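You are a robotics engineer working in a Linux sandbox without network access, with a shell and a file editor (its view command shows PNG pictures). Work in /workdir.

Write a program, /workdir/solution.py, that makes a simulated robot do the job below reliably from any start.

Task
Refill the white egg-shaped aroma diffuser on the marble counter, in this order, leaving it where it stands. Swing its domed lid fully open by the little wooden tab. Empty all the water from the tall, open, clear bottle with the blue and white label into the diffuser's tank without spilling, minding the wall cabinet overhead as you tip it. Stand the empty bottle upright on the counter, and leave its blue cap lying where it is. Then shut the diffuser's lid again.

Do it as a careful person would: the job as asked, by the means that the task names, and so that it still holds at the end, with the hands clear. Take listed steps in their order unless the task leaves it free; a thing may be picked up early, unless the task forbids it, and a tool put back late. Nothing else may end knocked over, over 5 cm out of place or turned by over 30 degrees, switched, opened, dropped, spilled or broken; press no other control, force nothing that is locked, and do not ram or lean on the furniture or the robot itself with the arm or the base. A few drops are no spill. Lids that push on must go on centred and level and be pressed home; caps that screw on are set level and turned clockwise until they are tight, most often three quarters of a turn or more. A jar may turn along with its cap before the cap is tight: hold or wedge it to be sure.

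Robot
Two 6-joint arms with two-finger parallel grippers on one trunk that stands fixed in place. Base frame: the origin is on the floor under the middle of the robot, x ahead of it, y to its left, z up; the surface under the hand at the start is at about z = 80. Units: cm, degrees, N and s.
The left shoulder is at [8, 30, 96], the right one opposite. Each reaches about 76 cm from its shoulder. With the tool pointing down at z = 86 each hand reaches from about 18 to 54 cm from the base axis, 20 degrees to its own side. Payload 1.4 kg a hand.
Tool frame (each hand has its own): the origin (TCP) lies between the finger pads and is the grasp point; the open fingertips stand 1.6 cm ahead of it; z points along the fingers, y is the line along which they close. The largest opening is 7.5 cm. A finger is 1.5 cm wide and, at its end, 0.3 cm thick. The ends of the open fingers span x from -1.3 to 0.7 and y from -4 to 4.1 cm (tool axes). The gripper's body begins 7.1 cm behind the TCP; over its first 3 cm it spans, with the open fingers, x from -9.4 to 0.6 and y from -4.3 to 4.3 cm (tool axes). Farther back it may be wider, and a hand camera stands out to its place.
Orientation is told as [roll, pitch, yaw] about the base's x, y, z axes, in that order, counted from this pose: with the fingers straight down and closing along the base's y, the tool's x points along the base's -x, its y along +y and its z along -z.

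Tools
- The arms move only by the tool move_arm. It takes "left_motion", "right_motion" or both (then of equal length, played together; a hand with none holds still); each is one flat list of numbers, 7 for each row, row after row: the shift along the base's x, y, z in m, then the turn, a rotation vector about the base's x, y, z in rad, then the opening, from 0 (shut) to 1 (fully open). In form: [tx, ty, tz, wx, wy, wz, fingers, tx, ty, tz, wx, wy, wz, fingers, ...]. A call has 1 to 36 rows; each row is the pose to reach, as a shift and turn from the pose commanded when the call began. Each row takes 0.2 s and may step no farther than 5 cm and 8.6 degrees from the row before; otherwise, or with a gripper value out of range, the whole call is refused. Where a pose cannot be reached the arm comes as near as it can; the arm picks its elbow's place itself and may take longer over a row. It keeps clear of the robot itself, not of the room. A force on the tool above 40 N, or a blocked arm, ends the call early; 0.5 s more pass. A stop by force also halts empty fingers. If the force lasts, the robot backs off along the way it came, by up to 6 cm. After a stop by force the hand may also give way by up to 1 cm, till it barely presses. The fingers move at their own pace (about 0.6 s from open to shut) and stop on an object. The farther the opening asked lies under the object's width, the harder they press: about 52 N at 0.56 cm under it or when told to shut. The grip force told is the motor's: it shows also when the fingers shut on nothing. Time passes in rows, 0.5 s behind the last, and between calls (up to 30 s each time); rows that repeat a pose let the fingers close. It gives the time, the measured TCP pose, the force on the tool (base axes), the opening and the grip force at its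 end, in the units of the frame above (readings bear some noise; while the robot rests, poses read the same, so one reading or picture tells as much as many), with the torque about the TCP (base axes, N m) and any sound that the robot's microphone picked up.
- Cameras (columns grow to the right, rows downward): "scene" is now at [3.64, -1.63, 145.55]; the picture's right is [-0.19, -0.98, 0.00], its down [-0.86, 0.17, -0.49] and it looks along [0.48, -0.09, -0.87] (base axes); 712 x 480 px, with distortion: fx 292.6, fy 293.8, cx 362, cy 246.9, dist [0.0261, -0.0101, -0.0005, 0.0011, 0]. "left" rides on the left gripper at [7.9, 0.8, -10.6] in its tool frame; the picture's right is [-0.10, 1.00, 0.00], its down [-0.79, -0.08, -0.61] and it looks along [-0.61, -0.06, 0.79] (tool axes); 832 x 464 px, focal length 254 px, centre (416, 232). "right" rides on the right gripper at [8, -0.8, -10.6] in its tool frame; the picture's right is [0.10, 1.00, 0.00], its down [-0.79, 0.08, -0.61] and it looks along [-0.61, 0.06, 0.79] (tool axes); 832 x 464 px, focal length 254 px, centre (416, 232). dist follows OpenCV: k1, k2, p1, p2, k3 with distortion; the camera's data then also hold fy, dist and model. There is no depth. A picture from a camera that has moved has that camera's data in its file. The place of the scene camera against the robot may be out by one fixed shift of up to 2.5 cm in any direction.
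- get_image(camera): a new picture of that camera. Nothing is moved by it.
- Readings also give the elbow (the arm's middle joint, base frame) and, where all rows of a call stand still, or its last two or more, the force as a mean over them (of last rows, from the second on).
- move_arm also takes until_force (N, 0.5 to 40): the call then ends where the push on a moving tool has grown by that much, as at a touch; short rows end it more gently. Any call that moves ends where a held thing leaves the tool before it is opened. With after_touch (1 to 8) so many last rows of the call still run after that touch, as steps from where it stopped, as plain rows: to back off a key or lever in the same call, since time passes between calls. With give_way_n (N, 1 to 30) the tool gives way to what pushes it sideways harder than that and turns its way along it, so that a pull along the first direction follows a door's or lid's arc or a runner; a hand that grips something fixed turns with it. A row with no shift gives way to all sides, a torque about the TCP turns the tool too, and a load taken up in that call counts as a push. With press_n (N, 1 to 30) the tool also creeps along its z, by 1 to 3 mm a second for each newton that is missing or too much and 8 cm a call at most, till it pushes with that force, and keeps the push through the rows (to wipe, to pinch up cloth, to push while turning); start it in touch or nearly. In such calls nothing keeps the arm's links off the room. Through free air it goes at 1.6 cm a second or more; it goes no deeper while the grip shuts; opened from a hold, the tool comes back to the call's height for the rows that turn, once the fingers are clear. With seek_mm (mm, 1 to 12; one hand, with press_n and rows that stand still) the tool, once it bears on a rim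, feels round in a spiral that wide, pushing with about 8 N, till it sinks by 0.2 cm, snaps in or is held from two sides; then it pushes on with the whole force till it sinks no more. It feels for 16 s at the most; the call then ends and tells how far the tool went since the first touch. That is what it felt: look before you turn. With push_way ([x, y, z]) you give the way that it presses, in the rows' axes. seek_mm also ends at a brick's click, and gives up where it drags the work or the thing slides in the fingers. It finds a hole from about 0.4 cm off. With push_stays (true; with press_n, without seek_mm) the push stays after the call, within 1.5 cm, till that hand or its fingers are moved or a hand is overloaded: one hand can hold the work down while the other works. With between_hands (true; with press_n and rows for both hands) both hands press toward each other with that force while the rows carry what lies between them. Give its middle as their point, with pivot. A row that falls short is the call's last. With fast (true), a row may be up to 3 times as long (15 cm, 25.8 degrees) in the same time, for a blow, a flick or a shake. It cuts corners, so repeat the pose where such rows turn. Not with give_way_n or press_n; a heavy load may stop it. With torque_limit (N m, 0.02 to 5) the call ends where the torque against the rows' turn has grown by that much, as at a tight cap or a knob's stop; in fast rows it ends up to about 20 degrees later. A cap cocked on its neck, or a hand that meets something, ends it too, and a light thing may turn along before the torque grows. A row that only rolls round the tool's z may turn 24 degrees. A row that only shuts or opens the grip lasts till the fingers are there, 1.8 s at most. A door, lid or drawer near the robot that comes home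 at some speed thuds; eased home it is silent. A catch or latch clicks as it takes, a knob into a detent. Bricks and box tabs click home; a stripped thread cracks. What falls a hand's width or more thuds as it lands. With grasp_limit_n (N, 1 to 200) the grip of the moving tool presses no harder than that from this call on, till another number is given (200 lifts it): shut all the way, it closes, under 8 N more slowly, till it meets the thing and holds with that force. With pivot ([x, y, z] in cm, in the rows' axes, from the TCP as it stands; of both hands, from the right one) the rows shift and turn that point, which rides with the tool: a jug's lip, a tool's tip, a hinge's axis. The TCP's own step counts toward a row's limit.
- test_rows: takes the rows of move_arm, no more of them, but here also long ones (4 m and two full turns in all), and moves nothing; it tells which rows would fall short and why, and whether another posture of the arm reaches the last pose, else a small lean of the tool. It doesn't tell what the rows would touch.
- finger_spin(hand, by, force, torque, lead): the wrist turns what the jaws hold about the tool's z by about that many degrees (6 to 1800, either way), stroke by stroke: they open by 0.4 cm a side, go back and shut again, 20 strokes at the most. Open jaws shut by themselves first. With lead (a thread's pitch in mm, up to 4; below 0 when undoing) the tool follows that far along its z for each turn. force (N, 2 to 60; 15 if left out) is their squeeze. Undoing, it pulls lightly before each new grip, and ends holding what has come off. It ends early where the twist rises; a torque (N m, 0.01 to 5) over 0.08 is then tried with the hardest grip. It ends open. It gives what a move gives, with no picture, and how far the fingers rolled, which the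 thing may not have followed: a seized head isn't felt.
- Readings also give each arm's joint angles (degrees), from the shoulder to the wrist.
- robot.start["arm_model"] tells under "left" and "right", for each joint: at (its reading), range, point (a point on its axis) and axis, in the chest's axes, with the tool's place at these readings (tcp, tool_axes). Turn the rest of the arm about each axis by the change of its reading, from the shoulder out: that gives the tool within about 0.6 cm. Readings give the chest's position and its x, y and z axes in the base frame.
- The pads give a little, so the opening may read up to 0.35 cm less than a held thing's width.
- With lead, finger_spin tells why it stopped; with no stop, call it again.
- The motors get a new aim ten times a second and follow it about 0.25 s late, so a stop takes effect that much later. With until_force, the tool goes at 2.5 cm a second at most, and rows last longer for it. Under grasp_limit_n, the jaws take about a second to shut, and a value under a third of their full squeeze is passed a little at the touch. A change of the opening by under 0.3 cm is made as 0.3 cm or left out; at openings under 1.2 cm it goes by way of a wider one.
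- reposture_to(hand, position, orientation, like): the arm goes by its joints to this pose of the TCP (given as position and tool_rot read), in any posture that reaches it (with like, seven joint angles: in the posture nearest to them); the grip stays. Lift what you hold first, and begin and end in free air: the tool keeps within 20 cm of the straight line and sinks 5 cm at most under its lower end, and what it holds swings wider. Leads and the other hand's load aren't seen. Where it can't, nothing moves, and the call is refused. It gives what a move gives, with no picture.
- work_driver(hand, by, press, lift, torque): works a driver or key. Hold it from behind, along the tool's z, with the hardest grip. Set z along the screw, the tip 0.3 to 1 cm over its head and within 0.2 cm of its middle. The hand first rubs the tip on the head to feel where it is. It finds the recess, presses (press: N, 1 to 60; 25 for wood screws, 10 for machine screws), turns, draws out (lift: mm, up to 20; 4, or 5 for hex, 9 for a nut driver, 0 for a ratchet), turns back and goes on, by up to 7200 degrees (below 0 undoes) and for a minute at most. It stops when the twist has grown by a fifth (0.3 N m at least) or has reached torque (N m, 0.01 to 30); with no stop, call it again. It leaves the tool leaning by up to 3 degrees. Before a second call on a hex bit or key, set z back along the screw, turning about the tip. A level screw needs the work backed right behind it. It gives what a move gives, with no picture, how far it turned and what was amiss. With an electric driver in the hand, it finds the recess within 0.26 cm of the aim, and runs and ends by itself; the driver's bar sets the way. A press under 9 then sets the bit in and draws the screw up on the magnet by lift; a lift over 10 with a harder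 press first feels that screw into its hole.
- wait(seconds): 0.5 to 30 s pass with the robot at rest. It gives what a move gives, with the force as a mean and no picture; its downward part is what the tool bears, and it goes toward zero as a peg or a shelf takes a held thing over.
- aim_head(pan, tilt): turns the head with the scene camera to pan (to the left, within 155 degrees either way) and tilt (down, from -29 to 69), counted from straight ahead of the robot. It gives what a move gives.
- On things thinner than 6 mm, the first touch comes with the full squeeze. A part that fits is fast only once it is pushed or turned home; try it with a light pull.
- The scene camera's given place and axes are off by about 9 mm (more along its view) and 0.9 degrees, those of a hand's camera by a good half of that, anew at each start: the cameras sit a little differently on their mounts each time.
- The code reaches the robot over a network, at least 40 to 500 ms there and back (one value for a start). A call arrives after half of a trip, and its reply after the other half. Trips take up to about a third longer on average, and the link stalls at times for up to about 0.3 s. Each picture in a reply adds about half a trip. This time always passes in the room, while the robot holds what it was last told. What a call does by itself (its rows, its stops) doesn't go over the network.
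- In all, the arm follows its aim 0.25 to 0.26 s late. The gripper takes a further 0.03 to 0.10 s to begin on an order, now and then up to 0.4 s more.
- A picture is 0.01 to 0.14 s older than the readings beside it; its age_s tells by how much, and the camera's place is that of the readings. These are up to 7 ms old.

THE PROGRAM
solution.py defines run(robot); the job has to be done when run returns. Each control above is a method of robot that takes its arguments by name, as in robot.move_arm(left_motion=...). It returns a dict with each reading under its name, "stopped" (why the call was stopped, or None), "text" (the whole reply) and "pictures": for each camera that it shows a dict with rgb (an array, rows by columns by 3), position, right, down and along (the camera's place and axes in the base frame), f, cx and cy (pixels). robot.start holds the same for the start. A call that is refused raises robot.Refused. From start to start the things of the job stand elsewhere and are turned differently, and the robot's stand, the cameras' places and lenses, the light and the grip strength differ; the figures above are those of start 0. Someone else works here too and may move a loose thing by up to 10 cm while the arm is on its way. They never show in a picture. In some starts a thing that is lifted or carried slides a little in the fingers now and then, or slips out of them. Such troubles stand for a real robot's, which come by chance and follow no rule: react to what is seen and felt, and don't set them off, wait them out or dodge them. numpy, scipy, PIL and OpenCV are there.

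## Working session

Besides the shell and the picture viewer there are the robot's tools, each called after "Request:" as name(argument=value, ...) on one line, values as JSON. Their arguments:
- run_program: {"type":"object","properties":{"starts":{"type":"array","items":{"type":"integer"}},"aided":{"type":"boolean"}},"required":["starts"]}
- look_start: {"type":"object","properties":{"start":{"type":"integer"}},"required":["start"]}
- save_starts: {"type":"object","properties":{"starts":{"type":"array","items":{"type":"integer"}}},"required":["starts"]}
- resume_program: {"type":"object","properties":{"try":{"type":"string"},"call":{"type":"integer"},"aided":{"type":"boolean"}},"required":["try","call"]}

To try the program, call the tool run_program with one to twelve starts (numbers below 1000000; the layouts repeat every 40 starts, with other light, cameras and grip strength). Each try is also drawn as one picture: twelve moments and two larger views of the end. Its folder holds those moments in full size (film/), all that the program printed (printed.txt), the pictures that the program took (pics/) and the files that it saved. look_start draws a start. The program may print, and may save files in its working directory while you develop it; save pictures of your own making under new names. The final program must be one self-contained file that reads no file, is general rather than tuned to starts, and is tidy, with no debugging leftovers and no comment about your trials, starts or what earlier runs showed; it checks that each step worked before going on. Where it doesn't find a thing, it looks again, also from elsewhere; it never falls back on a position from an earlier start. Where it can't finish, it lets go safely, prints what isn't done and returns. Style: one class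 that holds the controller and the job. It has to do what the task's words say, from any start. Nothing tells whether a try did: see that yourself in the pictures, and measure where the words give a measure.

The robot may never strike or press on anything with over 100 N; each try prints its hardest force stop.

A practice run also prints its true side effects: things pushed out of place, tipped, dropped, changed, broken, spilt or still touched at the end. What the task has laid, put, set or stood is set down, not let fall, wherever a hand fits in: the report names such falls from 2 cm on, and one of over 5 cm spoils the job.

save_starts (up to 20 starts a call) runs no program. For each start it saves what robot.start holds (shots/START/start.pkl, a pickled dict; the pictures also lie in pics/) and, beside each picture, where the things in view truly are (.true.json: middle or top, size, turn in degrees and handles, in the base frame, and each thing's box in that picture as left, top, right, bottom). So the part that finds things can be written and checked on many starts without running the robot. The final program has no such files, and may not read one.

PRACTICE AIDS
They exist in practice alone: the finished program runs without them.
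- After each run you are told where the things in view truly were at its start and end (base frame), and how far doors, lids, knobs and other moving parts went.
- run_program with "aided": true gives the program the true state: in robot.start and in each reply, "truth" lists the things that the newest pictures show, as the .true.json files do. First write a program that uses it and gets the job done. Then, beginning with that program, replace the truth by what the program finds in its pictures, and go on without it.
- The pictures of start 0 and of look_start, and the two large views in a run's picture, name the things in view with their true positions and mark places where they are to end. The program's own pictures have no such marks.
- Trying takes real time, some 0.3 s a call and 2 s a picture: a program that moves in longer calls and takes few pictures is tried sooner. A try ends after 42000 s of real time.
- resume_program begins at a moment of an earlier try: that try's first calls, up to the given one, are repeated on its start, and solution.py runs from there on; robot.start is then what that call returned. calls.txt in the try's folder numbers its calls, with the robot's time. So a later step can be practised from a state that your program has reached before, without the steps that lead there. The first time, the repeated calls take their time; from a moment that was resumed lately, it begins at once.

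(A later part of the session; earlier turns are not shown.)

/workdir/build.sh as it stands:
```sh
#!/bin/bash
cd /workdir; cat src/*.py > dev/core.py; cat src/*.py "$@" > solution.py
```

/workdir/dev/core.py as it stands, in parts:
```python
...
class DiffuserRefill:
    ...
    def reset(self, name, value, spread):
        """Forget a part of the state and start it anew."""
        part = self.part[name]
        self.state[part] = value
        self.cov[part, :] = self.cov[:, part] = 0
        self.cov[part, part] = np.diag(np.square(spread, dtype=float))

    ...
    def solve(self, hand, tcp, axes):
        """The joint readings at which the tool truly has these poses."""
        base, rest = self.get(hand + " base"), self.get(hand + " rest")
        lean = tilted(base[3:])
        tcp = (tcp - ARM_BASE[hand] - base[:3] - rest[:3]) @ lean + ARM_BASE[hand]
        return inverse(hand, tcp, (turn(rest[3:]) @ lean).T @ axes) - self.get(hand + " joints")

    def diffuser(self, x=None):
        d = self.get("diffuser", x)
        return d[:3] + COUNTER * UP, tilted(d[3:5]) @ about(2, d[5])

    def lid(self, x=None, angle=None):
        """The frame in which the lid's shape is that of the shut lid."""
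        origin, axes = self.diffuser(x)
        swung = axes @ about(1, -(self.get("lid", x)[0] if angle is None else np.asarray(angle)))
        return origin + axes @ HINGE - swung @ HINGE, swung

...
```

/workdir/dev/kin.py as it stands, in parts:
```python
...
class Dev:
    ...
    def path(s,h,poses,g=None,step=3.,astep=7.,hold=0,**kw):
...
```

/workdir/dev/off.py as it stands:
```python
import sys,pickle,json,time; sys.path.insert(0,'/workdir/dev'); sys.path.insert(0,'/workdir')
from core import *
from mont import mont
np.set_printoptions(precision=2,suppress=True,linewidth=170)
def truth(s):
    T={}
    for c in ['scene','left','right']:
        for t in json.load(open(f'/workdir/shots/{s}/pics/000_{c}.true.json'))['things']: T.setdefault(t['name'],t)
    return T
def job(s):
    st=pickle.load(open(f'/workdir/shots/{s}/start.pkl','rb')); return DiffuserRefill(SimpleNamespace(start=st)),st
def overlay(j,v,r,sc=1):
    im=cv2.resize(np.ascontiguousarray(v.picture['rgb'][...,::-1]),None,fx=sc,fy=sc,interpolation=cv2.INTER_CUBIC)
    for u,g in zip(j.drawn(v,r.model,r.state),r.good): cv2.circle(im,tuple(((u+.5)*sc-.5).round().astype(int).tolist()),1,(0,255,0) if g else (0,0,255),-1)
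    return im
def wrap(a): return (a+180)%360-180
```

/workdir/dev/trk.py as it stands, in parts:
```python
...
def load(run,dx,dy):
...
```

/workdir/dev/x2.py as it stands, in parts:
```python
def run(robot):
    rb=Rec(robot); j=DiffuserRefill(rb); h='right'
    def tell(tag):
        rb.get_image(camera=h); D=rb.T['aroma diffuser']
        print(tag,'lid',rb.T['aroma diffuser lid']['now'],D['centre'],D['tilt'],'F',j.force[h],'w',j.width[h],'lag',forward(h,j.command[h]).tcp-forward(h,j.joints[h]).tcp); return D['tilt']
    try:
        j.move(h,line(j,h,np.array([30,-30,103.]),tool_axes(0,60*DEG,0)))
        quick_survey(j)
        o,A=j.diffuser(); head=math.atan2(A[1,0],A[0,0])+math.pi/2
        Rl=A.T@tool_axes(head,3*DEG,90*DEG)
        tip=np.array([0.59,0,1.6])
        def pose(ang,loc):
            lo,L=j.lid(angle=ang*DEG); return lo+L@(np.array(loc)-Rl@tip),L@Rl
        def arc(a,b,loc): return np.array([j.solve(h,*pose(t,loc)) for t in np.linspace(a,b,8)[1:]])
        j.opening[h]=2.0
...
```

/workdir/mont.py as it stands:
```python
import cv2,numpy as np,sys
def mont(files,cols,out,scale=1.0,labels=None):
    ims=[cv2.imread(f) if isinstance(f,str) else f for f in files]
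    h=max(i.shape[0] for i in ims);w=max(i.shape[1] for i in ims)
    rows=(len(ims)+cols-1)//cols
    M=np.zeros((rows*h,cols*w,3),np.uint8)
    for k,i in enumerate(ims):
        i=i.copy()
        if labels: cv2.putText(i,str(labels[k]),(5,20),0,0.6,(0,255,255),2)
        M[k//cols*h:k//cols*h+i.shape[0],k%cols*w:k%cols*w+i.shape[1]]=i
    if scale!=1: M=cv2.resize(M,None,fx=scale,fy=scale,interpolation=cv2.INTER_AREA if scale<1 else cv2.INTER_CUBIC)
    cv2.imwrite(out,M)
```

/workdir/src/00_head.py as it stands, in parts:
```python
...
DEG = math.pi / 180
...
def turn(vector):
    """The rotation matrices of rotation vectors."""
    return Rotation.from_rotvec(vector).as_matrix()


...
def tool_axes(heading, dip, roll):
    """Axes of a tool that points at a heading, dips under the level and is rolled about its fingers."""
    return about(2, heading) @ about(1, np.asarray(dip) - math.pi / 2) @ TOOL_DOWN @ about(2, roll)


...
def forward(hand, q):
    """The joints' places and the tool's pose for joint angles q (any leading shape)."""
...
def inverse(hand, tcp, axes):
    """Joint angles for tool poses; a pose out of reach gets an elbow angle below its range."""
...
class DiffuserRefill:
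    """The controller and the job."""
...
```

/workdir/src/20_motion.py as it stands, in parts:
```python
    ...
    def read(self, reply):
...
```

```bash
cd /workdir && cat > dev/e5.py <<'E'
from off import *
L=pickle.load(open('/workdir/runs/008_start110/log.pkl','rb'))
for k,(n,kw,rep) in enumerate(L):
    if n!='move_arm': continue
    extra=[l for l in rep['text'].split('\n') if not l.startswith(('left_','right_','clock','chest','head'))]
    if extra or k<22: print(k,len(kw['right_motion'])//7,np.array(kw['right_motion'][-7:-4])*100,rep['right_position'],rep['right_joint angles'],rep['stopped'],extra)
E
python3 dev/e5.py
```

```text
1 8 [-9.61 -0.06 14.59] [30.28, -29.88, 103.22] [0.5, -23.6, 0.0, 113.6, 59.6, 90.2, 0.0] None ["right joints allow a turn about the tool's z of: [130.0, -130.0]"]
3 22 [13.62  7.67 -5.48] [43.33, -22.44, 97.16] [22.5, 2.4, 0.0, 164.3, -70.0, 129.9, 89.3] None ["right joints allow a turn about the tool's z of: [20.0, -210.0]"]
4 2 [ 0.26  0.32 -0.45] [43.65, -22.22, 96.93] [24.6, 8.9, 0.0, 163.6, -77.7, 134.7, 92.8] None ["right joints allow a turn about the tool's z of: [20.0, -210.0]"]
6 9 [ 2.87 -2.08 -6.33] [45.3, -23.24, 93.64] [21.2, 21.4, 0.0, 161.2, -86.8, 132.2, 91.6] None ['right hand out of reach, approached as far as the arm can: row 6 (row 6: joint 4 at its end (1 is at the shoulder); short by 1.2 cm and 1.0 degrees)', "right joints allow a turn about the tool's z of: [0.0, -210.0]"]
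7 2 [ 1.13 -0.57  0.27] [46.54, -23.72, 94.07] [19.2, 22.6, 0.0, 158.9, -87.5, 130.2, 90.0] None ["right joints allow a turn about the tool's z of: [0.0, -200.0]"]
8 2 [ 0.47 -0.2  -0.13] [46.8, -23.83, 94.05] [18.8, 23.0, 0.0, 158.4, -87.5, 130.0, 89.9] None ['right hand out of reach, approached as far as the arm can: row 2 (row 2: joint 4 at its end (1 is at the shoulder); short by 0.3 cm and 1.0 degrees)', "right joints allow a turn about the tool's z of: [0.0, -200.0]"]
9 2 [ 0.25 -0.11 -0.33] [47.15, -23.9, 94.07] [18.6, 23.5, 0.0, 157.6, -87.4, 130.0, 89.7] None ["right joints allow a turn about the tool's z of: [0.0, -200.0]"]
11 6 [ 2.18 -0.21 -3.06] [47.77, -24.17, 93.05] [17.8, 26.0, 0.0, 156.2, -87.4, 129.6, 89.7] None ['right hand out of reach, approached as far as the arm can: row 3 (row 3: joint 4 at its end (1 is at the shoulder); short by 1.0 cm and 0.0 degrees)', "right joints allow a turn about the tool's z of: [0.0, -200.0]"]
12 2 [ 0.99 -0.03  0.35] [48.91, -24.31, 93.77] [16.4, 26.5, 0.0, 154.0, -87.4, 127.6, 89.6] None ["right joints allow a turn about the tool's z of: [0.0, -200.0]"]
13 2 [0.5  0.2  0.02] [48.91, -24.31, 93.77] [16.4, 26.5, 0.0, 154.0, -87.4, 127.6, 89.7] None ['right hand out of reach, approached as far as the arm can: row 1 (row 1: joint 4 at its end (1 is at the shoulder); short by 0.3 cm and 1.0 degrees)', "right joints allow a turn about the tool's z of: [0.0, -200.0]"]
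14 2 [0.52 0.2  0.04] [49.49, -23.97, 94.04] [16.7, 27.2, 0.0, 152.5, -87.4, 127.9, 89.7] None ["right joints allow a turn about the tool's z of: [0.0, -200.0]"]
16 6 [ 2.68 -0.53 -3.16] [52.43, -24.58, 92.04] [14.6, 34.7, 0.0, 145.4, -87.3, 126.8, 89.8] None ["right joints allow a turn about the tool's z of: [0.0, -200.0]"]
17 2 [-0.29 -0.05 -1.11] [52.48, -24.6, 91.97] [14.4, 34.9, 0.0, 145.4, -87.3, 126.4, 90.3] None ["right joints allow a turn about the tool's z of: [0.0, -200.0]"]
18 2 [-0.35 -0.04 -1.03] [52.52, -24.61, 91.92] [14.1, 34.9, 0.0, 145.4, -87.3, 125.6, 90.4] None ["right joints allow a turn about the tool's z of: [0.0, -200.0]"]
19 2 [-0.4  -0.04 -0.98] [52.52, -24.59, 91.85] [14.1, 35.0, 0.0, 145.4, -87.3, 125.6, 90.5] None ["right joints allow a turn about the tool's z of: [0.0, -200.0]"]
21 12 [1.12 0.44 5.12] [52.36, -24.3, 92.26] [15.0, 30.7, 0.0, 145.5, -81.9, 127.0, 81.7] None ["right joints allow a turn about the tool's z of: [30.0, -200.0]"]
23 8 [0.15 0.47 1.35] [52.37, -23.91, 93.25] [16.1, 26.1, 0.0, 144.9, -76.1, 128.3, 73.6] None ["right joints allow a turn about the tool's z of: [40.0, -190.0]"]
25 8 [0.21 0.65 1.27] [52.59, -23.27, 94.67] [17.5, 21.8, 0.0, 143.1, -70.1, 130.0, 65.6] None ["right joints allow a turn about the tool's z of: [50.0, -180.0]"]
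27 8 [0.27 0.81 1.17] [52.71, -22.43, 95.82] [19.6, 19.4, 0.0, 141.0, -66.0, 132.7, 57.2] None ["right joints allow a turn about the tool's z of: [60.0, -170.0]"]
29 12 [0.55 1.62 1.63] [53.51, -20.83, 97.31] [22.7, 17.8, 0.0, 135.3, -58.8, 136.0, 44.4] None ["right joints allow a turn about the tool's z of: [70.0, -160.0]"]
31 13 [0.77 2.24 1.35] [54.21, -18.67, 99.31] [26.6, 17.9, 0.0, 128.2, -53.3, 140.5, 28.9] None ["right joints allow a turn about the tool's z of: [90.0, -140.0]"]
33 13 [0.87 2.49 0.7 ] [55.0, -16.2, 100.13] [30.6, 21.8, 0.0, 120.4, -51.0, 144.9, 12.7] None ["right joints allow a turn about the tool's z of: [100.0, -130.0]"]
35 13 [ 0.91  2.57 -0.  ] [55.98, -13.62, 100.16] [33.8, 27.5, 0.0, 112.1, -49.5, 147.9, -3.4] None ["right joints allow a turn about the tool's z of: [120.0, -110.0]"]
37 9 [ 0.59  1.67 -0.4 ] [56.56, -12.08, 99.75] [35.7, 32.3, 0.0, 106.9, -50.1, 150.0, -14.4] None ["right joints allow a turn about the tool's z of: [130.0, -100.0]"]
39 12 [-0.84 -2.36  0.47] [55.83, -13.91, 99.7] [33.5, 27.2, 0.0, 113.4, -49.6, 147.9, 0.5] None ["right joints allow a turn about the tool's z of: [110.0, -110.0]"]
41 36 [-2.   -6.11 -5.93] [53.96, -20.05, 94.7] [23.0, 25.1, 0.0, 136.0, -67.7, 136.4, 52.3] None ["right joints allow a turn about the tool's z of: [60.0, -170.0]"]
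42 27 [-1.66 -4.6  -3.81] [52.71, -24.0, 92.04] [14.5, 35.0, 0.0, 144.9, -87.3, 124.9, 90.0] None ["right joints allow a turn about the tool's z of: [0.0, -200.0]"]
43 2 [-0.6  -0.7  -1.23] [52.66, -24.1, 91.97] [14.4, 35.1, 0.0, 145.0, -87.3, 124.9, 90.4] None ["right joints allow a turn about the tool's z of: [0.0, -200.0]"]
44 2 [-0.59 -0.61 -1.14] [52.66, -24.09, 91.97] [14.4, 35.1, 0.0, 145.0, -87.3, 124.9, 90.5] None ['right hand out of reach, approached as far as the arm can: row 1 (row 1: joint 4 at its end (1 is at the shoulder); short by 1.0 cm and 1.0 degrees)', "right joints allow a turn about the tool's z of: [0.0, -200.0]"]
45 2 [-0.5  -0.62 -1.22] [52.61, -24.32, 91.83] [14.1, 35.1, 0.0, 145.2, -87.3, 124.8, 90.7] None ["right joints allow a turn about the tool's z of: [0.0, -200.0]"]
46 3 [0. 0. 0.] [52.26, -24.77, 90.88] [13.9, 35.9, 0.0, 145.9, -87.2, 125.2, 90.4] None ["right joints allow a turn about the tool's z of: [0.0, -200.0]"]
48 24 [0.38 1.51 4.86] [51.4, -24.56, 92.43] [18.3, 23.8, 0.0, 144.6, -71.5, 134.8, 57.8] None ["right joints allow a turn about the tool's z of: [60.0, -170.0]"]
50 13 [0.58 1.72 2.09] [52.04, -22.91, 94.49] [22.0, 20.6, 0.0, 139.7, -65.0, 139.1, 41.8] None ["right joints allow a turn about the tool's z of: [70.0, -160.0]"]
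52 13 [0.75 2.17 1.56] [52.77, -20.63, 96.6] [26.3, 20.7, 0.0, 133.1, -61.5, 143.9, 24.9] None ["right joints allow a turn about the tool's z of: [90.0, -140.0]"]
54 13 [0.86 2.48 0.92] [53.7, -18.39, 97.63] [29.9, 24.5, 0.0, 126.0, -61.7, 147.5, 7.2] None ["right joints allow a turn about the tool's z of: [110.0, -120.0]"]
56 13 [0.92 2.61 0.21] [54.58, -15.72, 97.88] [33.5, 30.4, 0.0, 118.2, -63.5, 150.6, -11.1] None ["right joints allow a turn about the tool's z of: [120.0, -100.0]"]
58 13 [ 0.91  2.57 -0.52] [55.63, -13.07, 98.49] [36.3, 37.0, 0.0, 109.5, -66.6, 152.6, -29.2] None ["right joints allow a turn about the tool's z of: [140.0, -80.0]", 'the right wrist leant on something, up to 5 N']
60 13 [-0.91 -2.57  0.52] [54.78, -15.18, 97.81] [34.1, 31.7, 0.0, 116.8, -63.8, 151.4, -11.7] None ["right joints allow a turn about the tool's z of: [120.0, -100.0]", 'the right wrist leant on something, up to 6 N']
62 17 [-1.22 -3.46 -0.44] [53.49, -18.75, 96.94] [29.3, 24.3, 0.0, 127.5, -61.4, 147.0, 12.3] None ["right joints allow a turn about the tool's z of: [100.0, -130.0]", 'the right wrist leant on something, up to 9 N']
64 17 [-1.08 -3.12 -1.66] [52.44, -21.91, 95.25] [24.0, 20.8, 0.0, 136.6, -62.9, 141.7, 35.7] None ["right joints allow a turn about the tool's z of: [80.0, -150.0]"]
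66 17 [-0.82 -2.4  -2.67] [51.77, -24.26, 93.42] [18.7, 22.5, 0.0, 143.5, -70.0, 135.4, 57.0] None ["right joints allow a turn about the tool's z of: [60.0, -170.0]"]
68 17 [-0.45 -1.4  -3.35] [51.41, -25.51, 91.02] [14.5, 31.5, 0.0, 147.5, -83.6, 128.7, 77.9] None ["right joints allow a turn about the tool's z of: [30.0, -190.0]"]
70 9 [-0.06 -0.27 -1.81] [51.9, -25.73, 90.8] [13.5, 35.5, 0.0, 146.7, -87.3, 127.2, 90.5] None ["right joints allow a turn about the tool's z of: [0.0, -200.0]"]
72 3 [0. 0. 0.] [52.51, -25.67, 92.23] [13.5, 34.6, 0.0, 145.4, -87.2, 127.7, 91.3] None ["right joints allow a turn about the tool's z of: [0.0, -200.0]"]
```

```bash
cd /workdir
sed -i 's/np.array(\[30,-30,103.\]),tool_axes(0,60\*DEG,0)/np.array([40,-30,106.]),tool_axes(0,40*DEG,0)/' dev/x2.py && python3 - <<'E'
import sys; sys.path.insert(0,'/workdir/dev')
from off import *
j,st=job(7); j.reset('diffuser',[67.6,-10,0,0,0,-96*DEG],[1]*6)
o,A=j.diffuser(); head=math.atan2(A[1,0],A[0,0])+math.pi/2
Rl=A.T@tool_axes(head,3*DEG,90*DEG); tip=np.array([0.59,0,1.6])
def pose(ang,loc):
    lo,L=j.lid(angle=ang*DEG); return lo+L@(np.array(loc)-Rl@tip),L@Rl
for a,l in [(0,[6.5,-8,17]),(0,[6.5,-4,11.8]),(0,[5,1,11.5]),(50,[5,1,11.5]),(105,[5,1,11.5])]:
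    q=j.solve('right',*pose(a,l)); print(q/DEG,forward('right',q).knuckle,forward('right',q).wrist)
E
./build.sh dev/x_common.py dev/x2.py
```

```text
[ 18.23  28.43 131.05 -66.19 114.19  91.35] [ 40.35 -18.69  97.95] [ 33.33 -21.    98.38]
[ 15.87  43.41 121.13 -71.3  111.83  91.2 ] [ 44.33 -19.11  92.75] [ 37.22 -21.13  93.17]
[ 15.27  50.26 105.99 -63.04 111.24  91.17] [ 49.45 -18.14  92.45] [ 42.33 -20.08  92.87]
[ 22.36  39.07  95.47 -42.3  120.64  41.1 ] [ 50.12 -11.85 103.3 ] [ 43.28 -14.67 103.59]
[ 34.82  55.04  63.03 -29.14 133.72 -15.72] [ 51.54   1.68 105.04] [ 45.46  -2.55 104.9 ]
```

Request:
run_program(starts=[7,47], aided=true)

```text
start 7: the program ran to its end; ended at 84 s after 55 calls; force stops 0; side effects: none; picture: runs/009_start7/film.png
truly, at the start (base frame, cm): aroma diffuser lid middle [67.6, -10.1, 92.0], turned to -0.0 degrees (shut 0.0, open 105.0); distilled water bottle middle [47.9, 0.1, 89.4], turned 67.0 degrees; aroma diffuser middle [67.6, -10.0, 85.5], turned -6.0 degrees; body lotion bottle middle [45.0, -41.5, 88.7], turned -100.0 degrees; body lotion bottle pump middle [44.2, -41.4, 99.7], slid to -0.0 (shut 0.0, open 1.4); straightener arm middle [40.2, 11.5, 85.1], turned to 9.0 degrees (shut 0.0, open 9.0); hair straightener middle [42.3, 11.5, 82.1], turned -90.0 degrees; distilled water bottle cap middle [28.0, -15.0, 80.8], turned 90.0 degrees; heat mat middle [42.0, 11.5, 80.2], turned -90.0 degrees; hair dryer middle [53.5, 46.5, 83.4], turned -99.0 degrees; make-up brush middle [59.8, -41.7, 87.4], turned -169.0 degrees; make-up brush middle [61.0, -37.7, 88.4], turned 85.0 degrees; straightener key middle [53.0, 11.5, 84.1], slid to -0.0 (shut 0.0, open 0.3); brush pot middle [61.0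, -40.5, 84.8], turned 90.0 degrees; pegs drawer middle [42.0, -26.5, 63.9], slid to 0.0 (shut 0.0, open 39.0); hair spray can middle [65.0, -28.5, 89.8], turned -95.0 degrees
truly, at the end (base frame, cm): aroma diffuser lid middle [67.1, -10.2, 92.2], turned to 2.8 degrees (shut 0.0, open 105.0); distilled water bottle middle [47.9, 0.1, 89.4], turned 67.0 degrees; aroma diffuser middle [67.1, -10.1, 85.5], turned -7.0 degrees; hair spray can middle [65.0, -28.5, 89.8], turned -95.0 degrees; hair spray can cap middle [65.0, -28.5, 100.0], turned -95.0 degrees; straightener arm middle [40.2, 11.5, 85.1], turned to 9.0 degrees (shut 0.0, open 9.0); hair straightener middle [42.3, 11.5, 82.1], turned -90.0 degrees; heat mat middle [42.0, 11.5, 80.2], turned -90.0 degrees; hair dryer middle [53.5, 46.5, 83.4], turned -99.0 degrees; make-up brush middle [61.0, -37.7, 88.4], turned 85.0 degrees; straightener key middle [53.0, 11.5, 84.1], slid to -0.0 (shut 0.0, open 0.3); face cloths drawer middle [42.0, 23.5, 63.9], slid to 0.0 (shut 0.0, open 39.0); aroma diffuser cord middle [70.1, 9.0, 86.1]; make-up brush middle [62.4, -41.1, 87.4], turned -35.0 degrees; brush pot middle [61.0, -40.5, 84.8], turned 90.0 degrees; hair dryer cord middle [63.2, 42.1, 82.2]
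truly, parts that move: aroma diffuser lid turns from 0 (shut) to 105 (open) degrees: -0 at the start, -0 to 105 on the way, 2.8 at the end; body lotion bottle pump slides from 0 (shut) to 14 (open) mm: -0 at the start, -0 to -0 on the way, -0 at the end; straightener arm turns from 0 (shut) to 9 (open) degrees: 9 at the start, 9 to 9 on the way, 9 at the end; straightener key slides from 0 (shut) to 3 (open) mm: -0 at the start, -0 to -0 on the way, -0 at the end; pegs drawer slides from 0 (shut) to 390 (open) mm: 0 at the start, 0 to 0 on the way, 0 at the end; face cloths drawer slides from 0 (shut) to 390 (open) mm: 0 at the start, 0 to 0 on the way, 0 at the end; aroma diffuser key slides from 0 (shut) to 3 (open) mm: -0 at the start, -0 to -0 on the way, -0 at the end
[69.87 -9.99  0.    0.   -0.   -1.66] [49.83  0.41 -0.   -0.   -0.  ]
tip [ 6.16 -3.79 11.71] 0.7830188679245284
tip [ 5.55 -1.87 11.7 ] 0.7889908256880734
tip [ 4.94  1.07 11.65] 0.7676767676767676
push 8 lid 1.5 [67.6, -10.0, 85.5] 0 F [ 0.9 -0.1 -3.6] w 2.05 lag [-0.    0.19  1.17]
push 16 lid 6.0 [67.6, -10.0, 85.5] 0 F [ 4.6 -0.2 -5.2] w 2.05 lag [0.18 0.35 1.69]
push 24 lid 12.9 [67.6, -10.0, 85.5] 0 F [-1.4 -1.3 -2.5] w 2.05 lag [0.14 0.49 1.8 ]
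push 32 lid 20.5 [67.6, -10.0, 85.5] 0 F [-0.7 -0.8 -2.5] w 2.05 lag [0.09 0.56 1.86]
push 45 lid 35.8 [67.6, -10.0, 85.5] 0 F [ 0.  -1.8 -3. ] w 2.05 lag [0.04 0.47 1.56]
push 60 lid 56.7 [67.6, -10.0, 85.5] 0 F [-7.1 -2.7 -0.6] w 2.05 lag [0.07 0.42 0.03]
push 75 lid 71.8 [67.6, -10.0, 85.5] 0 F [-5.2 -4.2 -0.2] w 2.05 lag [ 0.06  0.44 -0.31]
push 90 lid 86.3 [67.6, -10.0, 85.5] 0 F [-5.4 -4.5 -0.3] w 2.05 lag [ 0.03  0.53 -0.42]
push 100 lid 96.1 [67.6, -10.0, 85.5] 0 F [-9.2 -6.6 -0.3] w 2.05 lag [-0.02  0.55 -0.61]
back lid 97.5 [67.6, -10.0, 85.5] 0 F [ 6.3  3.6 -0.7] w 2.05 lag [-0.   -0.44  0.9 ]
pinch lid 98.5 [67.6, -10.1, 85.5] 1 F [-4.7 -3.8  0. ] w 0.41 lag [ 0.04  0.09 -0.55]
pinch 105 lid 105.0 [67.5, -10.2, 85.6] 1 F [-4.2 -4.3  0. ] w 0.41 lag [ 0.07  0.08 -0.26]
pinch 90 lid 91.7 [67.5, -10.2, 85.5] 0 F [4.1 2.3 0.8] w 0.43 lag [-0.17 -0.08 -0.1 ]
pinch 70 lid 71.5 [67.4, -10.1, 85.5] 0 F [ 5.9  2.7 -0.5] w 0.43 lag [-0.2  -0.18 -0.04]
pinch 50 lid 51.3 [67.4, -10.0, 85.5] 0 F [5.2 3.3 0. ] w 0.41 lag [-0.13 -0.24 -0.01]
pinch 30 lid 33.0 [67.2, -10.1, 85.6] 1 F [0.9 0.9 1.4] w 0.43 lag [ 0.02 -0.34 -0.28]
pinch 10 lid 12.9 [67.2, -10.1, 85.6] 1 F [0.1 0.6 1.3] w 0.43 lag [-0.07 -0.36 -0.39]
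pinch 0 lid 3.0 [67.3, -10.2, 85.7] 2 F [-0.5  0.3  2. ] w 0.43 lag [-0.05 -0.28 -0.45]
open lid 2.8 [67.1, -10.1, 85.5] 0 F [-1.4 -0.1  2. ] w 3.02 lag [-0.04 -0.28 -0.52]

start 47: the program ran to its end; ended at 90 s after 54 calls; force stops 0; side effects: none; picture: runs/009_start47/film.png
truly, at the start (base frame, cm): aroma diffuser lid middle [67.6, -10.1, 92.0], turned to -0.0 degrees (shut 0.0, open 105.0); distilled water bottle middle [47.9, 0.1, 89.4], turned 67.0 degrees; aroma diffuser middle [67.6, -10.0, 85.5], turned -6.0 degrees; body lotion bottle middle [45.0, -41.5, 88.7], turned -100.0 degrees; body lotion bottle pump middle [44.2, -41.4, 99.7], slid to -0.0 (shut 0.0, open 1.4); straightener arm middle [40.2, 11.5, 85.1], turned to 9.0 degrees (shut 0.0, open 9.0); hair straightener middle [42.3, 11.5, 82.1], turned -90.0 degrees; heat mat middle [42.0, 11.5, 80.2], turned -90.0 degrees; distilled water bottle cap middle [28.0, -15.0, 80.8], turned 90.0 degrees; hair dryer middle [53.5, 46.5, 83.4], turned -99.0 degrees; make-up brush middle [59.8, -41.7, 87.4], turned -169.0 degrees; straightener key middle [53.0, 11.5, 84.1], slid to -0.0 (shut 0.0, open 0.3); brush pot middle [61.0, -40.5, 84.8], turned 90.0 degrees; pegs drawer middle [42.0, -26.5, 63.9], slid to 0.0 (shut 0.0, open 39.0); hair spray can middle [65.0, -28.5, 89.8], turned -95.0 degrees; face cloths drawer middle [42.0, 23.5, 63.9], slid to 0.0 (shut 0.0, open 39.0)
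truly, at the end (base frame, cm): aroma diffuser lid middle [66.9, -10.3, 92.1], turned to 1.1 degrees (shut 0.0, open 105.0); distilled water bottle middle [47.9, 0.1, 89.4], turned 67.0 degrees; aroma diffuser middle [66.9, -10.3, 85.5], turned -7.0 degrees; hair spray can middle [65.0, -28.5, 89.8], turned -95.0 degrees; hair spray can cap middle [65.0, -28.5, 100.0], turned -95.0 degrees; straightener arm middle [40.2, 11.5, 85.1], turned to 9.0 degrees (shut 0.0, open 9.0); hair straightener middle [42.3, 11.5, 82.1], turned -90.0 degrees; heat mat middle [42.0, 11.5, 80.2], turned -90.0 degrees; hair dryer middle [53.5, 46.5, 83.4], turned -99.0 degrees; make-up brush middle [61.0, -37.7, 88.4], turned 85.0 degrees; straightener key middle [53.0, 11.5, 84.1], slid to -0.0 (shut 0.0, open 0.3); face cloths drawer middle [42.0, 23.5, 63.9], slid to 0.0 (shut 0.0, open 39.0); aroma diffuser cord middle [69.8, 8.9, 86.1]; make-up brush middle [62.4, -41.1, 87.4], turned -35.0 degrees; hair dryer switch middle [55.7, 50.6, 85.1], turned to -0.0 degrees (shut 0.0, open 50.0); brush pot middle [61.0, -40.5, 84.8], turned 90.0 degrees
truly, parts that move: aroma diffuser lid turns from 0 (shut) to 105 (open) degrees: -0 at the start, -0 to 105 on the way, 1.1 at the end; body lotion bottle pump slides from 0 (shut) to 14 (open) mm: -0 at the start, -0 to -0 on the way, -0 at the end; straightener arm turns from 0 (shut) to 9 (open) degrees: 9 at the start, 9 to 9 on the way, 9 at the end; straightener key slides from 0 (shut) to 3 (open) mm: -0 at the start, -0 to -0 on the way, -0 at the end; pegs drawer slides from 0 (shut) to 390 (open) mm: 0 at the start, 0 to 0 on the way, 0 at the end; face cloths drawer slides from 0 (shut) to 390 (open) mm: 0 at the start, 0 to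 0 on the way, 0 at the end; hair dryer switch turns from 0 (shut) to 50 (open) degrees: -0 at the start, -0 to -0 on the way, -0 at the end; aroma diffuser key slides from 0 (shut) to 3 (open) mm: -0 at the start, -0 to -0 on the way, -0 at the end
[ 68.5  -11.13  -0.    -0.    -0.    -1.69] [48.94 -0.83 -0.   -0.    0.  ]
tip [ 6.34 -3.84 11.91] 0.7631578947368421
tip [ 5.49 -1.82 11.8 ] 0.7685185185185185
tip [ 4.69  0.99 11.62] 0.7227722772277227
push 8 lid 2.2 [67.6, -10.0, 85.5] 0 F [ 4.5  0.3 -4.5] w 2.0 lag [-0.01  0.16  1.13]
push 16 lid 6.6 [67.6, -10.0, 85.5] 0 F [-0.6 -0.3 -2.7] w 2.0 lag [0.25 0.42 1.65]
push 24 lid 13.9 [67.6, -10.0, 85.5] 0 F [-0.4 -1.8 -1.9] w 2.0 lag [0.12 0.57 1.76]
push 32 lid 22.2 [67.6, -10.0, 85.5] 0 F [ 1.6 -0.2 -2.9] w 2.0 lag [0.1  0.57 1.71]
push 45 lid 37.4 [67.6, -10.0, 85.5] 0 F [-1.  -1.  -3.3] w 2.0 lag [0.02 0.53 1.37]
push 60 lid 58.1 [67.6, -10.0, 85.5] 0 F [-4.5 -3.3  0.4] w 2.0 lag [0.09 0.41 0.01]
push 75 lid 73.2 [67.6, -10.0, 85.5] 0 F [-3.8 -2.7 -0.1] w 2.0 lag [ 0.01  0.5  -0.44]
push 90 lid 88.2 [67.6, -10.0, 85.5] 0 F [-0.5 -0.6  0.5] w 2.0 lag [-0.02  0.47 -0.57]
push 100 lid 97.7 [67.6, -10.0, 85.5] 0 F [-9.6 -7.6 -1. ] w 2.0 lag [-0.05  0.53 -0.64]
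back lid 99.0 [67.6, -10.0, 85.5] 0 F [10.3  7.  -0.9] w 2.0 lag [ 0.09 -0.5   0.89]
pinch lid 100.0 [67.4, -10.1, 85.6] 1 F [-4.3 -3.5  2. ] w 0.43 lag [ 0.01  0.25 -0.44]
pinch 105 lid 105.0 [67.4, -10.2, 85.5] 1 F [-9.3 -6.6  0.6] w 0.41 lag [-0.06  0.37 -0.1 ]
pinch 90 lid 92.2 [67.4, -10.2, 85.5] 0 F [6.5 3.5 0.5] w 0.43 lag [-0.17 -0.02  0.05]
pinch 70 lid 71.6 [67.3, -10.1, 85.5] 0 F [ 2.8  2.4 -2.1] w 0.41 lag [-0.21 -0.02  0.08]
pinch 50 lid 51.4 [67.3, -10.1, 85.5] 0 F [ 4.6  3.4 -1.3] w 0.41 lag [-0.14 -0.09  0.09]
pinch 30 lid 33.6 [66.8, -10.3, 85.6] 2 F [1.6 0.7 0.1] w 0.43 lag [ 0.1  -0.05 -0.28]
pinch 10 lid 12.9 [66.9, -10.3, 85.7] 2 F [0.9 1.1 1. ] w 0.43 lag [-0.   -0.15 -0.35]
pinch 0 lid 2.0 [66.9, -10.3, 85.7] 2 F [-2.3 -0.2  2.1] w 0.43 lag [ 0.02 -0.24 -0.27]
open lid 1.1 [66.9, -10.3, 85.5] 0 F [-0.1  0.9  0.9] w 3.02 lag [ 0.01 -0.21 -0.32]
```

```bash
cd /workdir
cat > dev/e6.py <<'E'
from off import *
def moves(run,h='right'):
    L=pickle.load(open(run+'/log.pkl','rb')); j=DiffuserRefill(SimpleNamespace(start=L[0][2])); c=forward(h,j.joints[h]); p,R=c.tcp,c.axes; qc=j.joints[h]; out=[]
    for n,kw,rep in L[1:]:
        if n!='move_arm' or h+'_motion' not in kw: continue
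        rows=np.array(kw[h+'_motion']).reshape(-1,7); P=p+rows[:,:3]*100; RR=turn(rows[:,3:6])@R; Q=inverse(h,P,RR); q0=j.joints[h].copy(); j.read(rep)
        out.append((np.vstack([qc,Q]),q0,j.joints[h].copy(),rep)); p,R,qc=P[-1],RR[-1],Q[-1]
    return out
if __name__=='__main__':
  for run in ('runs/009_start7','runs/009_start47'):
    for Q,q0,q1,rep in moves(run): print(len(Q)-1,'dq',(Q[-1]-Q[0])/DEG,'lag',(Q[-1]-q1)/DEG)
    print()
E
python3 dev/e6.py
```

```text
12 dq [  0.31 -45.6   20.53 -24.73  -0.4    0.41] lag [ 0.01 -0.77  0.69 -0.62 -0.29  0.  ]
21 dq [ 16.5   50.23  11.63 -98.64  21.63  91.19] lag [ 0.14  0.7  -0.32 -0.91  0.07  0.51]
7 dq [-1.81 12.58 -5.42 -9.55 -1.68  0.32] lag [-0.32  1.06 -0.7  -1.02 -0.54  0.29]
2 dq [-0.25  0.84 -0.56 -0.81 -0.43  0.23] lag [-0.24  0.74 -0.5  -0.78 -0.25  0.36]
4 dq [ 0.33  1.47 -5.08  4.32  0.16 -0.11] lag [-0.17  0.76 -0.48  0.43 -0.25  0.03]
2 dq [-0.14  0.61 -0.39  0.34 -0.2   0.02] lag [-0.32  0.64 -0.54  0.65 -0.45 -0.03]
2 dq [-0.14  0.02 -0.12  0.24 -0.2  -0.04] lag [-0.28  0.65 -0.62  0.75 -0.57 -0.11]
5 dq [-0.25  2.97 -7.98  4.18  0.22 -0.12] lag [-0.15  0.78 -0.65  0.37  0.03 -0.14]
2 dq [-0.12  0.62 -0.52  0.3   0.02 -0.11] lag [-0.18  0.83 -0.53  0.28 -0.16 -0.16]
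2 dq [-0.05  0.17 -0.01 -0.02 -0.15 -0.04] lag [-0.27  0.83 -0.59  0.26 -0.33 -0.17]
9 dq [ 0.97 -5.17  0.67  3.99  1.63 -7.81] lag [ 0.22 -1.11 -0.03 -0.04  0.18 -0.51]
8 dq [ 0.91 -2.62 -0.94  3.48  1.33 -7.98] lag [ 0.23 -1.02 -0.67 -0.37 -0.17 -0.44]
8 dq [ 1.2  -2.02 -1.59  3.47  1.61 -7.99] lag [ 0.41 -1.07 -0.79 -0.23  0.05 -0.35]
8 dq [ 1.45 -1.37 -2.19  3.36  1.83 -8.02] lag [ 0.4  -1.27 -0.85  0.25 -0.27 -0.38]
12 dq [  2.76  -0.75  -4.72   5.02   3.31 -13.1 ] lag [ 0.31 -0.92 -0.69 -0.13 -0.36 -0.32]
13 dq [  3.56   1.39  -6.96   4.86   4.05 -15.27] lag [ 0.34  0.39 -0.81  0.43  0.03 -0.47]
13 dq [  3.63   3.62  -8.28   3.75   3.93 -15.47] lag [ 0.28  0.64 -0.64  0.26 -0.18 -0.15]
13 dq [  3.41   5.57  -9.4    2.76   3.5  -15.67] lag [ 0.37  0.85 -0.88  0.4  -0.11 -0.43]
9 dq [  2.04   4.65  -6.86   1.43   1.98 -10.54] lag [ 0.45  1.07 -0.91  0.27  0.15 -0.44]
12 dq [-2.92 -6.31  9.47 -2.09 -2.85 14.73] lag [-0.38 -1.11  0.51 -0.15 -0.19  0.28]
11 dq [  1.82   3.56  -5.75   1.32   1.78 -12.08] lag [ 0.21  0.67 -0.39  0.21  0.08 -0.42]
2 dq [ 0.17  0.53 -0.31  0.17  0.06 -0.34] lag [ 0.2   0.63 -0.4   0.31  0.05 -0.3 ]
3 dq [0. 0. 0. 0. 0. 0.] lag [ 0.09  0.63 -0.37  0.37  0.14 -0.39]
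7 dq [ 1.32  3.17 -5.02  0.88  1.33 -7.58] lag [ 0.17  0.86 -0.99  0.13  0.63 -0.95]
13 dq [-3.11 -6.99 10.38 -2.23 -2.97 15.81] lag [-0.06 -0.63  0.61  0.94 -0.11  0.98]
16 dq [-4.73 -6.57 12.11 -4.17 -4.9  20.83] lag [-0.21 -0.77  0.87  0.57 -0.53  0.53]
16 dq [-4.86 -2.78  9.91 -6.05 -5.39 20.47] lag [-0.34 -0.66  0.61  0.66 -0.65  0.54]
16 dq [-4.19  1.51  7.04 -7.84 -5.02 20.17] lag [-0.46  0.4   0.5  -1.1  -0.45  1.  ]
16 dq [-2.73  5.68  3.36 -8.69 -3.75 20.  ] lag [-0.37  0.5   0.48 -0.9  -0.22  1.22]
9 dq [-0.63  4.1   0.09 -4.15 -1.17  9.97] lag [-0.27  0.67  0.22 -0.78 -0.11  0.9 ]
3 dq [0. 0. 0. 0. 0. 0.] lag [-0.27  0.59  0.2  -0.47 -0.11  0.47]

12 dq [  0.24 -45.63  20.62 -24.79   0.4    0.34] lag [ 0.29 -0.61  0.43 -0.72  0.27  0.06]
21 dq [  16.96   47.92   15.95 -100.58   23.91   91.33] lag [ 0.24  0.59 -0.66 -0.58  0.4   0.36]
7 dq [-1.12 14.32 -8.32 -8.58 -1.85  0.32] lag [-0.08  0.93 -0.63 -0.78 -0.24  0.6 ]
2 dq [-0.06  0.74 -0.51 -0.63 -0.19  0.48] lag [-0.15  0.66 -0.57 -0.11 -0.04  0.31]
2 dq [-0.07 -0.06 -0.05  0.41  0.12 -0.14] lag [-0.18  0.58 -0.44  0.04 -0.27  0.03]
4 dq [ 0.44  2.26 -5.49  2.84  0.48 -0.6 ] lag [ 0.24  0.9  -0.55  0.31  0.35 -0.44]
2 dq [ 0.19  0.72 -0.44  0.25  0.28 -0.35] lag [ 0.28  0.57 -0.33  0.39  0.51 -0.59]
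5 dq [-1.01  2.63 -7.99  5.31 -1.33  0.6 ] lag [-0.28  0.69 -0.65  0.53 -0.57 -0.09]
2 dq [-0.23  0.56 -0.52  0.42 -0.46 -0.07] lag [-0.27  0.36 -0.52  0.98 -0.49 -0.13]
9 dq [ 0.68 -5.15  0.7   4.01  1.57 -7.94] lag [ 0.19 -0.93 -0.01 -0.41  0.14 -0.23]
8 dq [ 0.92 -2.63 -0.96  3.51  1.35 -7.99] lag [ 0.38 -0.73 -0.95 -0.56  0.21 -0.58]
8 dq [ 1.21 -2.02 -1.63  3.5   1.62 -8.01] lag [ 0.44 -1.01 -0.77 -0.41 -0.13 -0.58]
8 dq [ 1.45 -1.35 -2.25  3.39  1.84 -8.04] lag [ 0.35 -1.06 -0.81  0.   -0.46 -0.37]
12 dq [  2.76  -0.69  -4.83   5.05   3.32 -13.14] lag [ 0.33 -0.85 -0.68  0.15 -0.48 -0.13]
13 dq [  3.54   1.5   -7.12   4.87   4.03 -15.33] lag [ 0.28  0.5  -0.61 -0.2  -0.11 -0.29]
13 dq [  3.59   3.77  -8.48   3.76   3.89 -15.54] lag [ 0.41  0.77 -0.6   0.15  0.02 -0.43]
13 dq [  3.35   5.74  -9.65   2.78   3.44 -15.75] lag [ 0.37  0.82 -0.37 -0.17 -0.1  -0.55]
9 dq [  2.     4.78  -7.06   1.47   1.93 -10.59] lag [ 0.44  0.97 -0.66  0.15  0.09 -0.49]
12 dq [-2.86 -6.49  9.75 -2.13 -2.79 14.81] lag [-0.41 -0.89  0.04  0.2   0.08  0.26]
12 dq [  2.09   4.39  -6.98   1.56   2.03 -13.72] lag [ 0.23  0.79 -0.5   0.22  0.07 -0.58]
2 dq [ 0.19  0.63 -0.4   0.17  0.05 -0.46] lag [ 0.21  0.65 -0.66  0.51  0.1  -0.32]
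3 dq [0. 0. 0. 0. 0. 0.] lag [ 0.22  0.68 -0.65  0.49  0.22 -0.21]
7 dq [ 0.97  2.44 -4.03  0.68  1.02 -5.91] lag [ 0.39  0.7  -0.65 -0.58  0.35 -1.03]
13 dq [-3.05 -7.19 10.69 -2.28 -2.9  15.9 ] lag [-0.03 -0.69  0.64  0.65 -0.15  1.27]
16 dq [-4.66 -6.78 12.43 -4.19 -4.83 20.94] lag [-0.08 -0.81  0.63  0.85 -0.52  0.73]
16 dq [-4.82 -2.95 10.14 -6.07 -5.36 20.56] lag [-0.16 -0.7   0.33  1.09 -0.38  0.68]
16 dq [-4.19  1.43  7.21 -7.88 -5.03 20.23] lag [-0.13  0.6  -0.08 -0.51 -0.07  1.16]
16 dq [-2.76  5.69  3.43 -8.75 -3.79 20.03] lag [-0.22  0.73  0.15 -1.06 -0.27  0.89]
9 dq [-0.65  4.13  0.09 -4.18 -1.2   9.98] lag [-0.26  0.52  0.02 -0.58 -0.12  0.62]
3 dq [0. 0. 0. 0. 0. 0.] lag [-0.22  0.53  0.03 -0.48 -0.08  0.66]
```

```bash
cd /workdir && python3 -c "
from mont import mont; import glob,cv2,pickle
f=sorted(glob.glob('runs/009_start7/pics/*right.png')); print(f); mont([f[i] for i in (4,8,10,13,15,17)],2,'v/a.png',0.9)
L=pickle.load(open('runs/009_start7/log.pkl','rb'))
print({l for n,k,r in L for l in r['text'].split('\n') if not l.startswith(('left_','right_','clock','chest','head','right joints'))})
"; ls runs/009_start7/film
```

```text
['runs/009_start7/pics/000_right.png', 'runs/009_start7/pics/005_right.png', 'runs/009_start7/pics/008_right.png', 'runs/009_start7/pics/013_right.png', 'runs/009_start7/pics/018_right.png', 'runs/009_start7/pics/020_right.png', 'runs/009_start7/pics/023_right.png', 'runs/009_start7/pics/025_right.png', 'runs/009_start7/pics/028_right.png', 'runs/009_start7/pics/030_right.png', 'runs/009_start7/pics/033_right.png', 'runs/009_start7/pics/035_right.png', 'runs/009_start7/pics/038_right.png', 'runs/009_start7/pics/040_right.png', 'runs/009_start7/pics/043_right.png', 'runs/009_start7/pics/048_right.png', 'runs/009_start7/pics/050_right.png',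 'runs/009_start7/pics/053_right.png', 'runs/009_start7/pics/055_right.png', 'runs/009_start7/pics/058_right.png', 'runs/009_start7/pics/060_right.png', 'runs/009_start7/pics/063_right.png', 'runs/009_start7/pics/065_right.png', 'runs/009_start7/pics/067_right.png']
{'taken'}
00_0s.png
01_3s.png
02_14s.png
03_19s.png
04_26s.png
05_31s.png
06_45s.png
07_51s.png
08_57s.png
09_63s.png
10_79s.png
11_84s.png
```

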